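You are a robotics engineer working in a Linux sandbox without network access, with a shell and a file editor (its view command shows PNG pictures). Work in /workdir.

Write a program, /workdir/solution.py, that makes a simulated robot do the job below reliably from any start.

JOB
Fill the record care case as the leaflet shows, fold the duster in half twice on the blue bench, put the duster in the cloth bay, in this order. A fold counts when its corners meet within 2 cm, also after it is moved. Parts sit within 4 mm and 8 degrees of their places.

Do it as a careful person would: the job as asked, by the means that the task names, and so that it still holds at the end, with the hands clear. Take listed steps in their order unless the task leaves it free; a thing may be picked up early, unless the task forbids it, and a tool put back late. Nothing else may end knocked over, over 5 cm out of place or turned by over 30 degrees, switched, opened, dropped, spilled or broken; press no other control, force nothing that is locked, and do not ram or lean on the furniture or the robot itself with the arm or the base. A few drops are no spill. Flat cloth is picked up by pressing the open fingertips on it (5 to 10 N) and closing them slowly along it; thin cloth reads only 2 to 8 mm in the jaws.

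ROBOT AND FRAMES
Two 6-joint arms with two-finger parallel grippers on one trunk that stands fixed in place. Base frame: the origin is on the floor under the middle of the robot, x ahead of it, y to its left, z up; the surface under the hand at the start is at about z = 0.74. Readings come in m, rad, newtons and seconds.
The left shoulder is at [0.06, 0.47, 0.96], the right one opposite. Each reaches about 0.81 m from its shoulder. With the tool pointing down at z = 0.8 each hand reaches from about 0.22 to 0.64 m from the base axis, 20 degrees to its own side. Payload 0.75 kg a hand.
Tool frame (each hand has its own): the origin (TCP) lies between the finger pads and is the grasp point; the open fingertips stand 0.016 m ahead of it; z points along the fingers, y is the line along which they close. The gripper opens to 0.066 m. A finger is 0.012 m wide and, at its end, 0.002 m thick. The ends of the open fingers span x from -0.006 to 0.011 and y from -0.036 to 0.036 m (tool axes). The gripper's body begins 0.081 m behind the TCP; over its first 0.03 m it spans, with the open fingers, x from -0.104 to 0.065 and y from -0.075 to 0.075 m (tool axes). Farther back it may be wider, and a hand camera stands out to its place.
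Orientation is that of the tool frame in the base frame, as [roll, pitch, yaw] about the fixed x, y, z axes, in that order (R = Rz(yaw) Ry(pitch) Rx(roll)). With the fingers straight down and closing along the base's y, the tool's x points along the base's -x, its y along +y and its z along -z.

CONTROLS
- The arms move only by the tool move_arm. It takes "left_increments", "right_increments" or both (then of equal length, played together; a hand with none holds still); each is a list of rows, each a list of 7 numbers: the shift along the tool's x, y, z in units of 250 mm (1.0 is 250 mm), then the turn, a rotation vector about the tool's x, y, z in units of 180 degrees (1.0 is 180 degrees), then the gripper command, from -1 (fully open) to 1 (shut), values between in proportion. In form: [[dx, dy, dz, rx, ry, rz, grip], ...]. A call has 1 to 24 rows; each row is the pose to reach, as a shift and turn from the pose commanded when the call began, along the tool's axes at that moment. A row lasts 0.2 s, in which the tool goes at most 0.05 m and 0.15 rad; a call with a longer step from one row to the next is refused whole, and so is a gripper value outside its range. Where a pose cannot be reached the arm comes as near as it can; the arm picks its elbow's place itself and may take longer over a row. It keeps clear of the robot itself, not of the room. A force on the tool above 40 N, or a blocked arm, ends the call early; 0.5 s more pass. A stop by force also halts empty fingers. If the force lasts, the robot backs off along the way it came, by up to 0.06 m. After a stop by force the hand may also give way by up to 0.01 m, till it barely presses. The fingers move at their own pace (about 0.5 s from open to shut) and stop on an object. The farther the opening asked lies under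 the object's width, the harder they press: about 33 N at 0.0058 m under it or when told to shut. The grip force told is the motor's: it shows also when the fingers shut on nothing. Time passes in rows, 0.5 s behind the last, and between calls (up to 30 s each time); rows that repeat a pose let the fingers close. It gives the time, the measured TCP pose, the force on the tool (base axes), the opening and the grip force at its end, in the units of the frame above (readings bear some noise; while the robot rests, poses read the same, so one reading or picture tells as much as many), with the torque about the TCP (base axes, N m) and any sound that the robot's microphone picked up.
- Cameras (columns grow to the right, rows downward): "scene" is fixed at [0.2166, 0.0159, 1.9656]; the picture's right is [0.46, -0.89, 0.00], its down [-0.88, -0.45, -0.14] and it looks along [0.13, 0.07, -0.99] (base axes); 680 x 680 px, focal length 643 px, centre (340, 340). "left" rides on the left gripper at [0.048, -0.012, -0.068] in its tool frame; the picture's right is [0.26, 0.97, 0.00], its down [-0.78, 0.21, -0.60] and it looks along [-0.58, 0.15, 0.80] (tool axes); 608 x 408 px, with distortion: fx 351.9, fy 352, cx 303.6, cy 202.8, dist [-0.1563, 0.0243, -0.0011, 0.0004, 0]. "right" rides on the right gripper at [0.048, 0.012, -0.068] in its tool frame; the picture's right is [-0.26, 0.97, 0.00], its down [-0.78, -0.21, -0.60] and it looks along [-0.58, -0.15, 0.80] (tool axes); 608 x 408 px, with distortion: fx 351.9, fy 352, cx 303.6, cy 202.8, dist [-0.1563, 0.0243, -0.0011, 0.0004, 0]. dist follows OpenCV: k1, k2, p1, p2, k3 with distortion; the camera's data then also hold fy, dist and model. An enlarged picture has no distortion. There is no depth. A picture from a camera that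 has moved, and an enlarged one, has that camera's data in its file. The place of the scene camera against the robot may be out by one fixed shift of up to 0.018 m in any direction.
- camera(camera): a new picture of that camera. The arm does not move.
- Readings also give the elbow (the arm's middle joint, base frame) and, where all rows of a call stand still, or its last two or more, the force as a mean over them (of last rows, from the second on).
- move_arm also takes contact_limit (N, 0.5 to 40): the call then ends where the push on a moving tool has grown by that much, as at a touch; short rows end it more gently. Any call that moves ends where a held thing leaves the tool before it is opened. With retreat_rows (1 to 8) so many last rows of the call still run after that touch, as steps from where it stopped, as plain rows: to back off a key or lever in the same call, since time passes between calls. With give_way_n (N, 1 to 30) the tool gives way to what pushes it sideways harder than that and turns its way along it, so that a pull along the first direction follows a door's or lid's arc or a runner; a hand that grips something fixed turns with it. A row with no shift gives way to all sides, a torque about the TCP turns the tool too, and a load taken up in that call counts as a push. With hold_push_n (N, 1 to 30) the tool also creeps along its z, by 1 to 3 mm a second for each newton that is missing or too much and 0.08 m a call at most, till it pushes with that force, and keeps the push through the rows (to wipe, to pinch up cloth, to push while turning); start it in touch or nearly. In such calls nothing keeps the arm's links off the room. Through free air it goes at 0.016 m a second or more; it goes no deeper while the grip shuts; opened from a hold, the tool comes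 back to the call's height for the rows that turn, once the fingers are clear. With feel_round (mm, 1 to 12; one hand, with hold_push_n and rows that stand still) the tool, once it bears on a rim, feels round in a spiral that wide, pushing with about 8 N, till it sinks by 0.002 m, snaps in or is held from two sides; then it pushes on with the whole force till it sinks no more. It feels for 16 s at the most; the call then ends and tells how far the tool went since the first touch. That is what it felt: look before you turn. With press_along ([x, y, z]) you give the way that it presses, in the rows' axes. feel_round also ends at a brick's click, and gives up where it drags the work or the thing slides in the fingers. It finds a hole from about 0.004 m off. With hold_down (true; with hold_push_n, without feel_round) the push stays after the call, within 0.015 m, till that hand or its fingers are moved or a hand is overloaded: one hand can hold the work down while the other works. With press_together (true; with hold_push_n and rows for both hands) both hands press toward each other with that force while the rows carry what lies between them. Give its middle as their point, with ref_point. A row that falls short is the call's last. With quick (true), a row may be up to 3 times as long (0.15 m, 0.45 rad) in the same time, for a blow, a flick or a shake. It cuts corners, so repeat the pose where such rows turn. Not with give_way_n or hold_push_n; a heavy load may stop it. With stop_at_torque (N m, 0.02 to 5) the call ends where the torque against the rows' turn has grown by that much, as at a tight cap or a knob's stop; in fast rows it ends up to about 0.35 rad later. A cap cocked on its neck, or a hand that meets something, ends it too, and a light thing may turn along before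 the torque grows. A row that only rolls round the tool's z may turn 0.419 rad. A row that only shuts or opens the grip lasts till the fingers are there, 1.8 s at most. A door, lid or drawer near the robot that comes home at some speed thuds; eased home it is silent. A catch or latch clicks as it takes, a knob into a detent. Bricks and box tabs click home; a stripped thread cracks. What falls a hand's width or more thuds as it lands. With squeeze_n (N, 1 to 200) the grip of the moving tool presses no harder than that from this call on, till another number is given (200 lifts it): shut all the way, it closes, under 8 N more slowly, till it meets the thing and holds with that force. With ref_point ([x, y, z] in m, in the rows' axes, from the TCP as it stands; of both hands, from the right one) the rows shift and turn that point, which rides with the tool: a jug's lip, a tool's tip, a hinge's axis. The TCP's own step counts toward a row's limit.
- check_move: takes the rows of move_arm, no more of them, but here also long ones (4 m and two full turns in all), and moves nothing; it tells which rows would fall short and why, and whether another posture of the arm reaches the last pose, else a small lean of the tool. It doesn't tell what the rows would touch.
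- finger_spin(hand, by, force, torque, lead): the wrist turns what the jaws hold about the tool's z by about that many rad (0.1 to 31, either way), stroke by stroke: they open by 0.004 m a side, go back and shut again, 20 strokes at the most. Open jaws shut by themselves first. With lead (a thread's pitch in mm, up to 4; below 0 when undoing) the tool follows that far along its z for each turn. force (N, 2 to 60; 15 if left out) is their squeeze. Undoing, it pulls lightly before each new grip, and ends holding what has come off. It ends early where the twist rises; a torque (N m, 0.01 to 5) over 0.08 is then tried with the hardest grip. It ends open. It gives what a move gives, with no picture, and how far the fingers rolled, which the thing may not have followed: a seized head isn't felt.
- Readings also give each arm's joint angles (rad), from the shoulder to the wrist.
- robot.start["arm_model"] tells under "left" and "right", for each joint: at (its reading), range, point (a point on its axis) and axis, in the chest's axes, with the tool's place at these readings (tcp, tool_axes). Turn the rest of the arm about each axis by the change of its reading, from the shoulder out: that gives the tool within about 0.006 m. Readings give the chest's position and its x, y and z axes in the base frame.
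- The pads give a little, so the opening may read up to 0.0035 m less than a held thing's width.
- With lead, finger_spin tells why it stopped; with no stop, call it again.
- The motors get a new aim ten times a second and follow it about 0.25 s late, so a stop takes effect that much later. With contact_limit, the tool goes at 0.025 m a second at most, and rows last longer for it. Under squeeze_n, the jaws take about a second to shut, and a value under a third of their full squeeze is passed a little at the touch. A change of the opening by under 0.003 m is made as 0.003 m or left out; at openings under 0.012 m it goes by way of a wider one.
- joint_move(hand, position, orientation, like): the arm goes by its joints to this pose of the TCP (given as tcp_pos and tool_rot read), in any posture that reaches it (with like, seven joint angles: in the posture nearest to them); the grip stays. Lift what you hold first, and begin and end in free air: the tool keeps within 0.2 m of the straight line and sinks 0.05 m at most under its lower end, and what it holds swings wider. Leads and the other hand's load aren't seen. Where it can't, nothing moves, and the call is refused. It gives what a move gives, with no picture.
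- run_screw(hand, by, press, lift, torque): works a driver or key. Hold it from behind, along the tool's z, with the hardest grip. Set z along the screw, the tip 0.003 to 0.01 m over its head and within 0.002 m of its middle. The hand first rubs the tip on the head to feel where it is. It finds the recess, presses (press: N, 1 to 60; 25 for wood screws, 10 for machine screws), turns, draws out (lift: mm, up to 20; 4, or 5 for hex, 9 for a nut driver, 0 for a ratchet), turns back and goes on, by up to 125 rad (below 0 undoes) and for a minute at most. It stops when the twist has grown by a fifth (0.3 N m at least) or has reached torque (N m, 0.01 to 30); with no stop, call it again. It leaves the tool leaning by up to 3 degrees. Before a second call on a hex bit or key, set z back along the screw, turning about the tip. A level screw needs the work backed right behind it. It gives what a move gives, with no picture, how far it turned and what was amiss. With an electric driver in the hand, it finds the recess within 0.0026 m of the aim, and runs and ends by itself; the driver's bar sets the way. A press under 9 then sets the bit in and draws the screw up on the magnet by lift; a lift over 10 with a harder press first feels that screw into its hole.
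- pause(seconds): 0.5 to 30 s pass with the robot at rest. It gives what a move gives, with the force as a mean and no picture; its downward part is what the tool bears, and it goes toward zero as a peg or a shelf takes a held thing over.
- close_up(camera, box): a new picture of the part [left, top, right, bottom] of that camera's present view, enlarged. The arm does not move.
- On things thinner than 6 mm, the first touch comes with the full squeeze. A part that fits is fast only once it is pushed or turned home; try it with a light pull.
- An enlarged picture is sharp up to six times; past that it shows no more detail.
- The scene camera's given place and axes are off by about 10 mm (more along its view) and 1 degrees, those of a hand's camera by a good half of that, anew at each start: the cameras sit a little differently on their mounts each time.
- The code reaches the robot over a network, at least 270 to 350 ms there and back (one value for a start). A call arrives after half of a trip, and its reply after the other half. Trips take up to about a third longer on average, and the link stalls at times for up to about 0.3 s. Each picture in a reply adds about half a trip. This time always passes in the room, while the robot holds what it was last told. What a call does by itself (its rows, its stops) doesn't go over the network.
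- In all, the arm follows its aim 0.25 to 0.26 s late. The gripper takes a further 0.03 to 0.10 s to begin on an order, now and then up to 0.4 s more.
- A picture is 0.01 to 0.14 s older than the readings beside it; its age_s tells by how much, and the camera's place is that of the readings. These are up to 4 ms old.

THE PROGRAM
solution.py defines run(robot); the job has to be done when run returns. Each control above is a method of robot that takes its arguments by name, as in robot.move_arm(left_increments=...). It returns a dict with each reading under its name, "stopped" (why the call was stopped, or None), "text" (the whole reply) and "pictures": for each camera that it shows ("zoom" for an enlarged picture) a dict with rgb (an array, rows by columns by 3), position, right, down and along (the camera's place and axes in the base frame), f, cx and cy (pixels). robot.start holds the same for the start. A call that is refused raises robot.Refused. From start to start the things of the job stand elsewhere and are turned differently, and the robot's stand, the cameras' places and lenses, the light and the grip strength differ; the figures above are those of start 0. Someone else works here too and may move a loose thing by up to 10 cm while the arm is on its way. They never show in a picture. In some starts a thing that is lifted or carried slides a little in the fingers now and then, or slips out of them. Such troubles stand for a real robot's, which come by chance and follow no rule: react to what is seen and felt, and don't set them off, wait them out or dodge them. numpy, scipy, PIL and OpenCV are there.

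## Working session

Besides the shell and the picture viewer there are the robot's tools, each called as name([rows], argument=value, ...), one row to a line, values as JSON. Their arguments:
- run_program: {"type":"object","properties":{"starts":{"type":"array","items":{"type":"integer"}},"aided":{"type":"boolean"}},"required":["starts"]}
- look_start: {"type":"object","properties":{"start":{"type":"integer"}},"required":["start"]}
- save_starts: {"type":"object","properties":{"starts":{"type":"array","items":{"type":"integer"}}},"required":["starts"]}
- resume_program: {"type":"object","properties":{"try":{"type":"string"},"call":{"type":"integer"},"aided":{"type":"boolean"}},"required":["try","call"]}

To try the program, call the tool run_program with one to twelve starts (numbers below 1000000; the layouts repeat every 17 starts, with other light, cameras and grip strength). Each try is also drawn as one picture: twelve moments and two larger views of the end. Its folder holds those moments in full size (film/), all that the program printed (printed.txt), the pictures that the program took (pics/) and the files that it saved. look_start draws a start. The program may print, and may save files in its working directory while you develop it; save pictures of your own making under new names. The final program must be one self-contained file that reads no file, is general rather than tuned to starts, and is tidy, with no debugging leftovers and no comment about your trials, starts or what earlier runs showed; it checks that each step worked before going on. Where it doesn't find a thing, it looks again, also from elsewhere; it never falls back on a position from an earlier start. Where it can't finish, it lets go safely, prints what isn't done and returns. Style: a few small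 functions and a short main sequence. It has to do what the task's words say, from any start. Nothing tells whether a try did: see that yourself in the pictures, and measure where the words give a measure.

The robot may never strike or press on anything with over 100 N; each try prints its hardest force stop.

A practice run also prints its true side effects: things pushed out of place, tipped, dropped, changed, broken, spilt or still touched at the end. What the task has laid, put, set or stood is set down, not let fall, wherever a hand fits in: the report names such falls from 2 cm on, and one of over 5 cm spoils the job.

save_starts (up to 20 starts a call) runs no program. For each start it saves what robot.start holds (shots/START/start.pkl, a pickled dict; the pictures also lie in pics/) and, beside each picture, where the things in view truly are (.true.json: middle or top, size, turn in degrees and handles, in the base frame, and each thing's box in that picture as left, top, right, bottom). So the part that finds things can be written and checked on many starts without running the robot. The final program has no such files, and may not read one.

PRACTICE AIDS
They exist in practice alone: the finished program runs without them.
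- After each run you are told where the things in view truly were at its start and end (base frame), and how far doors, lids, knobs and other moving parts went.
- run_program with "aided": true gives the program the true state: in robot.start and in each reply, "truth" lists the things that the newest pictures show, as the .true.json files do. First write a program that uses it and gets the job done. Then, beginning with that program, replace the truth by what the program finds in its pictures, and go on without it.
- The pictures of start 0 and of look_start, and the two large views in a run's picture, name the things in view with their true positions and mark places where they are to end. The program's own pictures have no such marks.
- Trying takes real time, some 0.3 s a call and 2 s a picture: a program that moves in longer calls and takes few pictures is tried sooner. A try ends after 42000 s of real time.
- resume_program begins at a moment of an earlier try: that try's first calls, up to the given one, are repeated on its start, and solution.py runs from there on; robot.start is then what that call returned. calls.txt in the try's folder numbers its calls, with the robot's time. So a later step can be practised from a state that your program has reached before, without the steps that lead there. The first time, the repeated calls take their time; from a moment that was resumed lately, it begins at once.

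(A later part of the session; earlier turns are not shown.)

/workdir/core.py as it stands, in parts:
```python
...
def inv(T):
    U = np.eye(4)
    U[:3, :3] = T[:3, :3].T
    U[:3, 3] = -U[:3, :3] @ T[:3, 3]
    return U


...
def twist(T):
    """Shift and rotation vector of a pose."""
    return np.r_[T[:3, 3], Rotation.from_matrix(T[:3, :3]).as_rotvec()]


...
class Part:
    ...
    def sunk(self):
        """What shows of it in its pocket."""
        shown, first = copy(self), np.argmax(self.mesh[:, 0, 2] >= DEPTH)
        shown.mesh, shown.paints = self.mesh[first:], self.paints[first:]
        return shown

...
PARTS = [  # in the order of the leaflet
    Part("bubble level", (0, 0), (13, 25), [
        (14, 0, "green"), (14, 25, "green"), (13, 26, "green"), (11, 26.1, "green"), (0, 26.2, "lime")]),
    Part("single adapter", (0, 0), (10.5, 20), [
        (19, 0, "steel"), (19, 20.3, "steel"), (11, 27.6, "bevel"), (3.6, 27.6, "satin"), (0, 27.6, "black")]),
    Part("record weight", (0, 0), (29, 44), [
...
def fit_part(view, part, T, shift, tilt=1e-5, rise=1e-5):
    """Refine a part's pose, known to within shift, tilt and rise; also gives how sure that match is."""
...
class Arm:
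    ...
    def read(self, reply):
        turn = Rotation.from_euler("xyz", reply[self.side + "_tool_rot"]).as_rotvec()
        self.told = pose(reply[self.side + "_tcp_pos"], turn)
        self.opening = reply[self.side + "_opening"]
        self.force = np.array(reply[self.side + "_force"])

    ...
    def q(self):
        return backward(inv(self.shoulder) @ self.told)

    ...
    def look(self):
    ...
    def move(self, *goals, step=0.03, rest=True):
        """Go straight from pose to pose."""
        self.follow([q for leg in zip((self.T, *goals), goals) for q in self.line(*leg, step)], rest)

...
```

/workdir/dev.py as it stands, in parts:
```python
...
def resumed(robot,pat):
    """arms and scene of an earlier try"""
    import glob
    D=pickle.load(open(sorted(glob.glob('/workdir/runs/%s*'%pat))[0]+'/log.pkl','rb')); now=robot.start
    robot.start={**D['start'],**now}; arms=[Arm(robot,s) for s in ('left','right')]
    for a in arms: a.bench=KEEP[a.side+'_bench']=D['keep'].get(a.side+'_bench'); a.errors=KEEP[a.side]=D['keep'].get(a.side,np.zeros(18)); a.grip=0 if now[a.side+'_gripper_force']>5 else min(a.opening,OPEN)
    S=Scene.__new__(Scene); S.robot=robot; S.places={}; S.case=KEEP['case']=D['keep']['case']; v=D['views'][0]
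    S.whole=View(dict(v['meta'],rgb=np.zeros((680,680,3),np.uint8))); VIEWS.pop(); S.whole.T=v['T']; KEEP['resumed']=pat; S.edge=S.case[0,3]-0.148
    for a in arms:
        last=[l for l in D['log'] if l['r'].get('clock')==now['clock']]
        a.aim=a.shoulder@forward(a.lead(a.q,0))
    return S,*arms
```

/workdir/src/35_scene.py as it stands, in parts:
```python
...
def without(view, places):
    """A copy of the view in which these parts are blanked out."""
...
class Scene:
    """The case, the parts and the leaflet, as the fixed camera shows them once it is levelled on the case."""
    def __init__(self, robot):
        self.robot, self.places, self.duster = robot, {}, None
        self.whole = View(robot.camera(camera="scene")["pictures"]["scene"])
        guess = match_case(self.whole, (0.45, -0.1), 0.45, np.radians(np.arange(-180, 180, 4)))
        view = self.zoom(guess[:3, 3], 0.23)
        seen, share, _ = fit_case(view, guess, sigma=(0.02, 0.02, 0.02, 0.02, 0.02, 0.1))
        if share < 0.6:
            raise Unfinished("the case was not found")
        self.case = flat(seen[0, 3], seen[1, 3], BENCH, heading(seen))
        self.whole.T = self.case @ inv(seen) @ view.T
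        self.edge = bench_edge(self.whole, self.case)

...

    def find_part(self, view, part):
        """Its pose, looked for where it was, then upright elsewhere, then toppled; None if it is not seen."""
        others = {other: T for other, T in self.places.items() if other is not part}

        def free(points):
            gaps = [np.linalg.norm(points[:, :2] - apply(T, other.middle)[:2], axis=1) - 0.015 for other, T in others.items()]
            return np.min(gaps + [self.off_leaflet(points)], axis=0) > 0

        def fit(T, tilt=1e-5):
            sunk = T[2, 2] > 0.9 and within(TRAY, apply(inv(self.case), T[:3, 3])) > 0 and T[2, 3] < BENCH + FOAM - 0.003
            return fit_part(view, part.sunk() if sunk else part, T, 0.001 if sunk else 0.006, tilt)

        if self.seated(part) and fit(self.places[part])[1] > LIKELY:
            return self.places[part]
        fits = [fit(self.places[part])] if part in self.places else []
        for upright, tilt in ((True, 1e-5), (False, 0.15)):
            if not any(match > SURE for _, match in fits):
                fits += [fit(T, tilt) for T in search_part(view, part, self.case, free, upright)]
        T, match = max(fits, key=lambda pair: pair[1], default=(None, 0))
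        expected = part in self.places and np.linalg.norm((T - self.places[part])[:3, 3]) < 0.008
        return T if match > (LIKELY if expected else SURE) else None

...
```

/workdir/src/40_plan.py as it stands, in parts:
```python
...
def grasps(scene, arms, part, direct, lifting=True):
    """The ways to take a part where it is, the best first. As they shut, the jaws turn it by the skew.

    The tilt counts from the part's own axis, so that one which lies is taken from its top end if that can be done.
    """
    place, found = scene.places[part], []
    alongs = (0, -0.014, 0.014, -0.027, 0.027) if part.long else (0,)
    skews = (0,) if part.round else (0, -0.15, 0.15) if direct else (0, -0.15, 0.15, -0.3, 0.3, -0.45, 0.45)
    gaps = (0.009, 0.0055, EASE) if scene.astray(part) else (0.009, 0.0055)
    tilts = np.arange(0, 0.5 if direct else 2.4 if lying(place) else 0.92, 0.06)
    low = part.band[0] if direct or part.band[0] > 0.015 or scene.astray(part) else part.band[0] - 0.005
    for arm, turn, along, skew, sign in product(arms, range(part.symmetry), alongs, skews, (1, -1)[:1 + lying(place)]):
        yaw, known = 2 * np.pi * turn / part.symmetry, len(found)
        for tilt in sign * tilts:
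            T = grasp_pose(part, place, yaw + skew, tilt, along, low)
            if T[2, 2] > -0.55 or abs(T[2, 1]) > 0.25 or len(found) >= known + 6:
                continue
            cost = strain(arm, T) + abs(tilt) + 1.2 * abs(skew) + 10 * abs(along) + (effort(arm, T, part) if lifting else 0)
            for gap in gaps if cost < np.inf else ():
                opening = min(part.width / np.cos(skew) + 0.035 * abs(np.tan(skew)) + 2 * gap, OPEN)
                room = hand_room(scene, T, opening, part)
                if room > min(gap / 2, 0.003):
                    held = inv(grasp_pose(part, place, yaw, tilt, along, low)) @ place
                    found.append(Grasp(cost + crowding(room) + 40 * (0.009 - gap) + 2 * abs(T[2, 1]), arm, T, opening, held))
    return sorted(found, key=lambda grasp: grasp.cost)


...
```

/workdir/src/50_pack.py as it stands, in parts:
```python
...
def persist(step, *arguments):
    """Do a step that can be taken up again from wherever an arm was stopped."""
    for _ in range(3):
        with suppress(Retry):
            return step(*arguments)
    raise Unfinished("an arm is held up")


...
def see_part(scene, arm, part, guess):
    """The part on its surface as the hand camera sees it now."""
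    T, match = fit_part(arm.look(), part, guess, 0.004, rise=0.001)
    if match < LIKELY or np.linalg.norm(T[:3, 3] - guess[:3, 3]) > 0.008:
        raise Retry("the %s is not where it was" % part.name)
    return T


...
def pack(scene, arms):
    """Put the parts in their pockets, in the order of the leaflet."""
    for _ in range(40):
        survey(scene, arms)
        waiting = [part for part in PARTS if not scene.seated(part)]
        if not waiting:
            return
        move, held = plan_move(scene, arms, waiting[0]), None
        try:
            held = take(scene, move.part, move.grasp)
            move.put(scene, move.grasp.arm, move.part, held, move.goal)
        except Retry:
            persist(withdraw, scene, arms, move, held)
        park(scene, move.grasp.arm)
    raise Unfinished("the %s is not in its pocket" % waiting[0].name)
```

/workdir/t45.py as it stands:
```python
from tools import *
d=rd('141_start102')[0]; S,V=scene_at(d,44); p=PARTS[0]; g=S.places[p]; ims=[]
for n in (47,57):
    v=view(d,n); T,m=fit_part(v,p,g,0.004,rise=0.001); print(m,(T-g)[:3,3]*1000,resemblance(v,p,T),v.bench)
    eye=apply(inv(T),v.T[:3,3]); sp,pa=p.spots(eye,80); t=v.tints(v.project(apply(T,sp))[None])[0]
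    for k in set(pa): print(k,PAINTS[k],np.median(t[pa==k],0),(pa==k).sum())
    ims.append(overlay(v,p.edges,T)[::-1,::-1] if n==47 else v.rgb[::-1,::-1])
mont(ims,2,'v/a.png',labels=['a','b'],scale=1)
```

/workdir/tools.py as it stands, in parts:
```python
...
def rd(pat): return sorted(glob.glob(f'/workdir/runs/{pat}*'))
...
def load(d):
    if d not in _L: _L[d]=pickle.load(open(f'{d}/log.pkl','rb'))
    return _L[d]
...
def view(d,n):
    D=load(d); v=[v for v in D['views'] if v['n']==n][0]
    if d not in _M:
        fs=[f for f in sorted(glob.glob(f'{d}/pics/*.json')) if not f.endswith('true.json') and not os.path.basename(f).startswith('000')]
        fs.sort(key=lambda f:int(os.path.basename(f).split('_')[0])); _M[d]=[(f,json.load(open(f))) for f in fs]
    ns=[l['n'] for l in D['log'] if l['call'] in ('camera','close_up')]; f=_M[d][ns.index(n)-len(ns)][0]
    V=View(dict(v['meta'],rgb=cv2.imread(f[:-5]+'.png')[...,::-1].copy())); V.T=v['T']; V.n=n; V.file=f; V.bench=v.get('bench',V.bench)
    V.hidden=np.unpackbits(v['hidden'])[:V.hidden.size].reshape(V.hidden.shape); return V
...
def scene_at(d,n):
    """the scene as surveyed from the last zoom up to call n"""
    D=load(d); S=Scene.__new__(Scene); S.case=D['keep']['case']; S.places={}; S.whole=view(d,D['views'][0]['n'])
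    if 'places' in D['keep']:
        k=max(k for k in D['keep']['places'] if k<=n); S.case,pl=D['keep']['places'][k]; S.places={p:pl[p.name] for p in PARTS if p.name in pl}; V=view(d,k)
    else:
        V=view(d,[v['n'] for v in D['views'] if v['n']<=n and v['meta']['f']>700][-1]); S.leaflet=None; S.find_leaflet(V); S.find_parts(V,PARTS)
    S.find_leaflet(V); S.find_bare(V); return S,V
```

View /workdir/v/a.png

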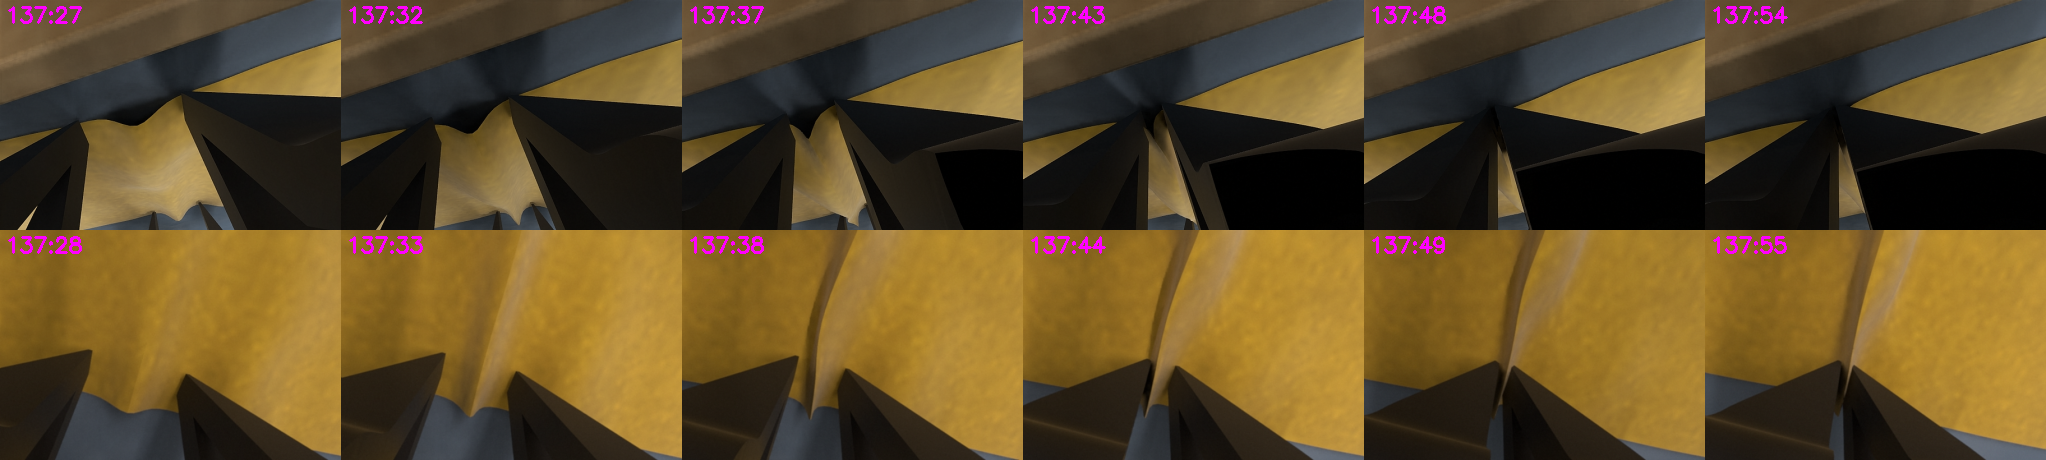

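```bash
cd /workdir && sed -i "s/S,V=scene_at(d,44); p=PARTS\[0\]; g=S.places\[p\]/p=PARTS[0]; g=load(d)['keep']['places'][44][1][p.name]/" t45.py && python3 t45.py
```

```text
0.7183619540704678 [0.6002 0.8922 0.3948] [0.1322] [101.0756 116.2123 126.6945]
green (-0.44, -0.75, -0.5) [ 0.1549 -0.1617 -1.0399] 56
lime (0.06, -1.09, 0.3) [ 0.1024 -0.6412 -0.7467] 24
0.7285113123604623 [0.7495 0.8659 0.1193] [0.1423] [101.0756 116.2123 126.6945]
green (-0.44, -0.75, -0.5) [ 0.1611 -0.1608 -1.1348] 56
lime (0.06, -1.09, 0.3) [ 0.0779 -0.8161 -0.7399] 24
```

View /workdir/v/a.png

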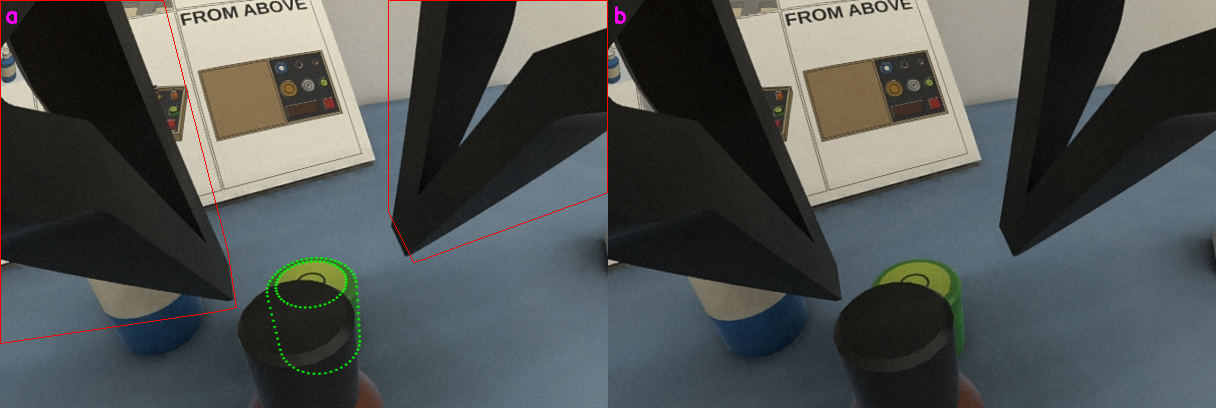

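```bash
cd /workdir && cat > ed.py <<'E'
def sub(f,a,b):
    f='src/'+f if f[0].isdigit() else f
    s=open(f).read(); assert s.count(a)==1,(f,a,s.count(a)); open(f,'w').write(s.replace(a,b))
def between(f,a,b,new):
    f='src/'+f if f[0].isdigit() else f
    s=open(f).read(); i=s.index(a); j=s.index(b,i) if b else len(s); open(f,'w').write(s[:i]+new+s[j:])
E
python3 - <<'E'
from ed import *
sub('35_scene.py','''    def find_part(self, view, part):''','''    def unblocked(self, view, part, T):
        """The view without the other parts that stand nearer to its camera than this one does at T."""
        def far(place):
            return np.linalg.norm((place - view.T)[:2, 3])

        return without(view, {other: place for other, place in self.places.items() if other is not part and far(place) < far(T)})

    def find_part(self, view, part):''')
sub('35_scene.py',"return fit_part(view, part.sunk() if sunk else part, T,","return fit_part(self.unblocked(view, part, T), part.sunk() if sunk else part, T,")
sub('35_scene.py',"self.robot, self.places, self.duster = robot, {}, None\n","self.robot, self.places, self.duster = robot, {}, None\n        self.failed = []  # grasps that have come to nothing\n")
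sub('50_pack.py',"fit_part(arm.look(), part, guess, 0.004, rise=0.001)","fit_part(scene.unblocked(arm.look(), part, guess), part, guess, 0.004, rise=0.001)")
sub('50_pack.py',"""        except Retry:
            persist(withdraw""","""        except Retry:
            scene.failed.append(move.grasp.T)
            persist(withdraw""")
sub('40_plan.py',"""            for gap in gaps if""","""            cost += 0.3 * sum(np.linalg.norm(twist(inv(T) @ other) / np.repeat([0.015, 0.4], 3)) < 1 for other in scene.failed)
            for gap in gaps if""")
sub('dev.py',"S.robot=robot; S.places={};","S.robot=robot; S.places={}; S.failed=[];")
sub('tools.py',"S.places={}; S.whole","S.places={}; S.failed=[]; S.whole")
E
./build.sh tr.py trc.py e61.py; python3 - <<'E'
from tools import *
d=rd('141_start102')[0]; p=PARTS[0]; pl=load(d)['keep']['places'][44][1]; S=Scene.__new__(Scene); S.places={q:pl[q.name] for q in PARTS}; g=S.places[p]
for n in (47,57):
    T,m=fit_part(S.unblocked(view(d,n),p,g),p,g,0.004,rise=0.001); print(m,(T-g)[:3,3]*1000)
E
```

```text
1.154771612556174 [0.7602 0.8864 0.2916]
1.1910216296062617 [ 1.0024  0.8269 -0.0414]
```

run_program(starts=[100,101,102,103], aided=true)

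```text
start 100: the program ran to its end; ended at 963 s after 371 calls; force stops 0; side effects: none; picture: runs/142_start100/film.png
truly, at the start (base frame, m): wash bottle middle [0.535, -0.074, 0.788], turned -87.0 degrees; stylus fluid bottle middle [0.601, -0.242, 0.771], turned -55.0 degrees; stylus brush middle [0.53, -0.347, 0.761], turned -104.0 degrees; record weight middle [0.599, -0.072, 0.762], turned -87.0 degrees; single adapter middle [0.55, -0.168, 0.754], turned -98.0 degrees; bubble level middle [0.639, -0.189, 0.753], turned -92.0 degrees; record brush middle [0.595, 0.032, 0.755], turned -62.0 degrees; spare stylus pod middle [0.613, -0.309, 0.756], turned -64.0 degrees; duster middle [0.47, 0.271, 0.742], its own corners [[0.301, 0.39, 0.741], [0.341, 0.115, 0.741], [0.637, 0.146, 0.741], [0.594, 0.439, 0.741]], 98% lying open; blue bench top [0.625, 0.1, 0.74], turned -90.0 degrees; cloth bay top [0.4, -0.071, 0.746], turned -90.0 degrees; record care case middle [0.4, -0.155, 0.755], turned -90.0 degrees
truly, at the end (base frame, m): wash bottle middle [0.466, -0.199, 0.794], turned -48.0 degrees; stylus fluid bottle middle [0.654, -0.144, 0.752], turned -154.0 degrees; stylus brush middle [0.467, -0.308, 0.767], turned 48.0 degrees; record weight middle [0.4, -0.203, 0.768], turned -57.0 degrees; single adapter middle [0.4, -0.264, 0.76], turned -22.0 degrees; bubble level middle [0.401, -0.312, 0.759], turned 135.0 degrees; record brush middle [0.334, -0.224, 0.761], turned -90.0 degrees; spare stylus pod middle [0.334, -0.309, 0.762], turned 90.0 degrees; duster middle [0.47, 0.271, 0.742], its own corners [[0.301, 0.39, 0.741], [0.341, 0.115, 0.741], [0.637, 0.146, 0.741], [0.594, 0.439, 0.741]], 98% lying open; blue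 bench top [0.625, 0.1, 0.74], turned -90.0 degrees; cloth bay top [0.4, -0.07, 0.746], turned -90.0 degrees

start 101: the program ran to its end; ended at 3285 s after 1222 calls; force stops 17, the hardest at 51 N; side effects: rk wash was dropped, not set down; picture: runs/142_start101/film.png
truly, at the start (base frame, m): wash bottle middle [0.649, -0.145, 0.788], turned -81.0 degrees; stylus fluid bottle middle [0.598, -0.219, 0.771], turned -103.0 degrees; stylus brush middle [0.595, -0.339, 0.761], turned -55.0 degrees; record weight middle [0.63, -0.061, 0.762], turned -107.0 degrees; single adapter middle [0.55, -0.142, 0.754], turned -84.0 degrees; bubble level middle [0.562, -0.269, 0.753], turned -77.0 degrees; record brush middle [0.574, 0.05, 0.755], turned -65.0 degrees; spare stylus pod middle [0.635, -0.287, 0.756], turned -115.0 degrees; duster middle [0.47, 0.271, 0.742], its own corners [[0.301, 0.39, 0.741], [0.341, 0.115, 0.741], [0.637, 0.146, 0.741], [0.594, 0.438, 0.741]], 98% lying open; blue bench top [0.625, 0.1, 0.74], turned -90.0 degrees; cloth bay top [0.4, -0.071, 0.746], turned -90.0 degrees; record care case middle [0.4, -0.155, 0.755], turned -90.0 degrees
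truly, at the end (base frame, m): wash bottle middle [0.519, -0.334, 0.757], turned -10.0 degrees; stylus fluid bottle middle [0.461, -0.261, 0.777], turned 32.0 degrees; stylus brush middle [0.459, -0.314, 0.766], turned -127.0 degrees; record weight middle [0.394, -0.208, 0.768], turned -62.0 degrees; single adapter middle [0.459, -0.202, 0.77], turned -34.0 degrees; bubble level middle [0.393, -0.318, 0.759], turned -18.0 degrees; record brush middle [0.329, -0.228, 0.761], turned -91.0 degrees; spare stylus pod middle [0.327, -0.311, 0.762], turned 90.0 degrees; duster middle [0.47, 0.271, 0.742], its own corners [[0.301, 0.39, 0.741], [0.341, 0.115, 0.741], [0.637, 0.146, 0.741], [0.594, 0.438, 0.741]], 98% lying open; blue bench top [0.625, 0.1, 0.74], turned -90.0 degrees; cloth bay top [0.396, -0.075, 0.746], turned -91.0 degrees

start 102: the program ran to its end; ended at 1284 s after 502 calls; force stops 0; side effects: none; picture: runs/142_start102/film.png
truly, at the start (base frame, m): wash bottle middle [0.678, -0.133, 0.788], turned -106.0 degrees; stylus fluid bottle middle [0.601, -0.178, 0.771], turned -86.0 degrees; stylus brush middle [0.559, -0.227, 0.761], turned -109.0 degrees; record weight middle [0.553, -0.098, 0.762], turned -86.0 degrees; single adapter middle [0.544, -0.159, 0.754], turned -90.0 degrees; bubble level middle [0.65, -0.189, 0.753], turned -57.0 degrees; record brush middle [0.554, 0.023, 0.755], turned -112.0 degrees; spare stylus pod middle [0.63, -0.328, 0.756], turned -48.0 degrees; duster middle [0.47, 0.271, 0.742], its own corners [[0.301, 0.39, 0.741], [0.341, 0.115, 0.741], [0.637, 0.146, 0.741], [0.594, 0.438, 0.741]], 98% lying open; blue bench top [0.625, 0.1, 0.74], turned -90.0 degrees; cloth bay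 top [0.4, -0.071, 0.746], turned -90.0 degrees; record care case middle [0.4, -0.155, 0.755], turned -90.0 degrees
truly, at the end (base frame, m): wash bottle middle [0.678, -0.133, 0.788], turned -106.0 degrees; stylus fluid bottle middle [0.543, -0.241, 0.752], turned 173.0 degrees; stylus brush middle [0.565, -0.23, 0.761], turned -107.0 degrees; record weight middle [0.406, -0.203, 0.768], turned -86.0 degrees; single adapter middle [0.406, -0.263, 0.76], turned -29.0 degrees; bubble level middle [0.405, -0.313, 0.759], turned -167.0 degrees; record brush middle [0.338, -0.225, 0.762], turned -90.0 degrees; spare stylus pod middle [0.339, -0.309, 0.762], turned -180.0 degrees; duster middle [0.47, 0.271, 0.742], its own corners [[0.301, 0.39, 0.741], [0.341, 0.115, 0.741], [0.637, 0.146, 0.741], [0.594, 0.438, 0.741]], 98% lying open; blue bench top [0.625, 0.1, 0.74], turned -90.0 degrees; cloth bay top [0.405, -0.07, 0.746], turned -90.0 degrees
<run_path>.Unfinished: there is no room for the hand at the stylus brush

start 103: the program ran to its end; ended at 882 s after 338 calls; force stops 0; side effects: none; picture: runs/142_start103/film.png
truly, at the start (base frame, m): wash bottle middle [0.651, -0.145, 0.788], turned -109.0 degrees; stylus fluid bottle middle [0.596, -0.24, 0.771], turned -86.0 degrees; stylus brush middle [0.539, -0.373, 0.761], turned -102.0 degrees; record weight middle [0.619, -0.073, 0.762], turned -94.0 degrees; single adapter middle [0.542, -0.129, 0.754], turned -108.0 degrees; bubble level middle [0.643, -0.209, 0.753], turned -93.0 degrees; record brush middle [0.581, 0.018, 0.755], turned -45.0 degrees; spare stylus pod middle [0.547, -0.258, 0.756], turned -78.0 degrees; duster middle [0.47, 0.271, 0.742],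 its own corners [[0.301, 0.39, 0.741], [0.341, 0.115, 0.741], [0.637, 0.146, 0.741], [0.594, 0.438, 0.741]], 98% lying open; blue bench top [0.625, 0.1, 0.74], turned -90.0 degrees; cloth bay top [0.4, -0.071, 0.746], turned -90.0 degrees; record care case middle [0.4, -0.155, 0.755], turned -90.0 degrees
truly, at the end (base frame, m): wash bottle middle [0.437, -0.188, 0.778], turned -122.0 degrees; stylus fluid bottle middle [0.466, -0.255, 0.777], turned -132.0 degrees; stylus brush middle [0.466, -0.308, 0.767], turned -96.0 degrees; record weight middle [0.4, -0.204, 0.768], turned -64.0 degrees; single adapter middle [0.4, -0.263, 0.76], turned -45.0 degrees; bubble level middle [0.4, -0.311, 0.759], turned 147.0 degrees; record brush middle [0.333, -0.223, 0.761], turned -90.0 degrees; spare stylus pod middle [0.333, -0.308, 0.762], turned -2.0 degrees; duster middle [0.47, 0.271, 0.742], its own corners [[0.301, 0.39, 0.741], [0.341, 0.115, 0.741], [0.637, 0.146, 0.741], [0.594, 0.438, 0.741]], 98% lying open; blue bench top [0.625, 0.1, 0.74], turned -90.0 degrees; cloth bay top [0.399, -0.07, 0.746], turned -90.0 degrees
```

```bash
cd /workdir
cat > rc.sh <<'E'
#!/bin/bash
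# rc.sh RUN [n] : what follows the first slip
for d in /workdir/runs/$1*; do echo "== $(basename $d)"; sed -n '/RETRY/,$p' $d/notes.txt | grep -E "PLAN|RETRY|INSPECT|FAILED|DONE|Error" | sed -E "s/ q \[.*//; s/ to \[.*//; s/ cost / /; s/PLAN //; s/ tilt / t/; s/right/R/; s/left/L/; s/^\[([0-9]+) [0-9]+\]/\1/; s/Retry\(//; s/ open .*//; s/\.[0-9]( |\])/\1/g; s/\.0([,)])/\1/g; s/  +/ /g; s/\[ /[/g; s/'//g; s/stopped in row [0-9]+ \(. hand\): //; s/the [a-z ]+ is not where.*/moved/" | cut -c1-100 | head -${2:-30} | tr '\n' ';'; echo; done
E
chmod +x rc.sh; ./rc.sh 142 26
```

```text
== 142_start100
152 RETRY ssp made-up slip 0.79);165 INSPECT ssp [473 -268 773] (89, 107) m 1.77 was [473 -269 773. ] (91, 106) true [472 -268 773. ];165 ssp set_down R 1.57 t37 at [478 -283];182 ssp insert R 0.34 t0 at [489 -416];208 rb set_down L 1.55 t37 at [605. 31];217 RETRY rb made-up slip 0.42);224 rb set_down L 2.38 t41 at [550 -1];241 rb insert R 0.42 t0 at [410 -69];260 sfb insert R 0.19 t6 at [610 -242];268 RETRY sfb made-up slip 0.45);281 INSPECT sfb [664 -143 752] (89, 117) m 1.62 was [663 -143 752. ] (88, 117) true [663. -144 752. ;281 FAILED the stylus fluid bottle is out of reach;283 sb insert R 0.17 t0 at [539 -348. ];291 RETRY sb made-up slip 0.37);297 sb insert R 0.56 t0 at [520 -335];317 wb insert R 0.37 t17 at [544 -77];325 RETRY wb made-up slip 0.43);336 INSPECT wb [646 -274. 757. ] (90, -136) m 1.82 was [645 -274 757. ] (90, -136) true [645 -273 75;336 wb set_down R 1.66 t38 at [680 -240];351 wb insert R 0.02 t0 at [585 -368];371 DONE;
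== 142_start101
74 RETRY sa made-up slip 0.60);85 INSPECT sa [704 -393 750] (63, 2) m 1.07 was [701 -392 763] (70, 2) true [479 -201 770. ];85 FAILED the single adapter is out of reach;87 rw drag R -0.11 t44 at [645 -63. ];102 rw insert R 0.98 t13 at [550 -152. ];124 ssp insert R 1.18 t27 at [651 -289];145 rb set_down L 1.28 t30 at [588 47];153 RETRY rb made-up slip 0.83);160 rb insert R 0.71 t0 at [465 -42];183 sfb insert R 0.23 t10 at [614 -221];194 RETRY sfb made-up slip 0.16);207 INSPECT sfb [642 -210 752] (91, 20) m 1.63 was [641 -211 752. ] (92, 20) true [641 -211 752. ];207 sfb set_down R 5.90 t19 at [613 -221. ];228 INSPECT sfb [563 -444 752] (89, 156) m 1.60 was [562 -444 752. ] (90, 156) true [562 -444 752. ];228 sfb set_down R 2.10 t31 at [591 -457];245 sfb insert R 0.04 t0 at [490 -469];252 RETRY sfb moved;265 sfb insert R 0.04 t0 at [559 -467];272 RETRY sfb moved;284 sfb insert R 0.04 t0 at [486 -467];302 sb insert R 0.16 t0 at [611 -341];309 RETRY sb made-up slip 0.84);319 INSPECT sb [488 -319 763] (96, 156) m 1.40 was [490 -323 755. ] (89, 157) true [486 -320 767. ];319 FAILED the stylus brush is out of reach;321 wb insert R 0.84 t27 at [664 -146];330 RETRY wb made-up slip 0.56);
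== 142_start102
54 RETRY bl made-up slip 0.23);61 bl insert R 0.20 t0 at [577 -265];79 sa insert R 0.41 t3 at [536 -147];100 rw drag R -0.05 t17 at [545 -85];116 rw insert R 0.86 t10 at [531. -165];150 ssp insert R 0.60 t10 at [626 -314];171 rb set_down L 2.07 t30 at [543 35];181 RETRY rb made-up slip 0.57);188 rb set_down L 2.04 t37 at [550 -13];206 rb insert R 0.42 t0 at [389 -55];238 INSPECT rb [327 -219 770. ] (12, 105) m 1.43 was [325 -217 777] (22, 110) true [328 -219 768. ];238 rb insert R 1.14 t11 at [327 -222];297 INSPECT rb [329 -221 767] (2, 25) m 1.23 was [326 -221 777] (12, -111) true [330 -221 768. ];297 rb insert R 0.96 t1 at [329 -222];341 INSPECT rb [328 -222 770] (13, 85) m 1.35 was [327. -220 777] (23, 102) true [330 -223 768. ];341 rb insert R 0.96 t12 at [328 -225];417 INSPECT rb [323 -216 787] (15, 129) m 1.28 was [327 -218. 777] (21, 104) true [331 -220. 768. ];417 rb insert R 0.79 t14 at [326 -219];423 RETRY rb the jaws missed the record brush);436 INSPECT rb [328 -215 794] (23, 151) m 1.21 was [330 -219 787] (15, 130) true [335 -220. 768. ];436 rb set_down R 1.27 t22 at [333 -218];439 RETRY rb moved;452 INSPECT rb [329 -223 782] (16, 118) m 0.88 was [333 -235 760] (0, 158) true [335 -220. 768. ];452 rb insert R 0.97 t16 at [331 -226];473 sfb insert R 0.38 t17 at [590 -153. ];481 RETRY sfb made-up slip 0.35);
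== 142_start103
139 RETRY ssp made-up slip 0.35);152 INSPECT ssp [463 -234 773] (11, 167) m 1.64 was [464 -238 761] (0, -119) true [465 -235 776. ];152 ssp insert R 0.62 t11 at [466 -235];185 rb set_down L 1.41 t34 at [579 39];193 RETRY rb made-up slip 0.73);200 rb insert R 1.21 t10 at [459. -23];221 sfb insert R 0.21 t10 at [596 -218];228 RETRY sfb made-up slip 0.16);235 sfb insert R 0.19 t6 at [586 -218];257 sb insert R 0.15 t0 at [540 -352];266 RETRY sb made-up slip 0.36);276 INSPECT sb [501. -349 749] (91, -131) m 1.37 was [499 -350 749. ] (89, -133) true [499 -350. 749;276 sb set_down R 1.70 t36 at [514 -333];294 sb insert R 0.14 t0 at [512 -420];313 wb insert R 1.14 t27 at [651 -123];323 RETRY wb made-up slip 0.89);336 INSPECT wb [436 -167 774] (76, 159) m 1.76 was [440 -171 763. ] (76, 159) true [436 -167 778. ];336 FAILED the wash bottle is out of reach;338 DONE;
```

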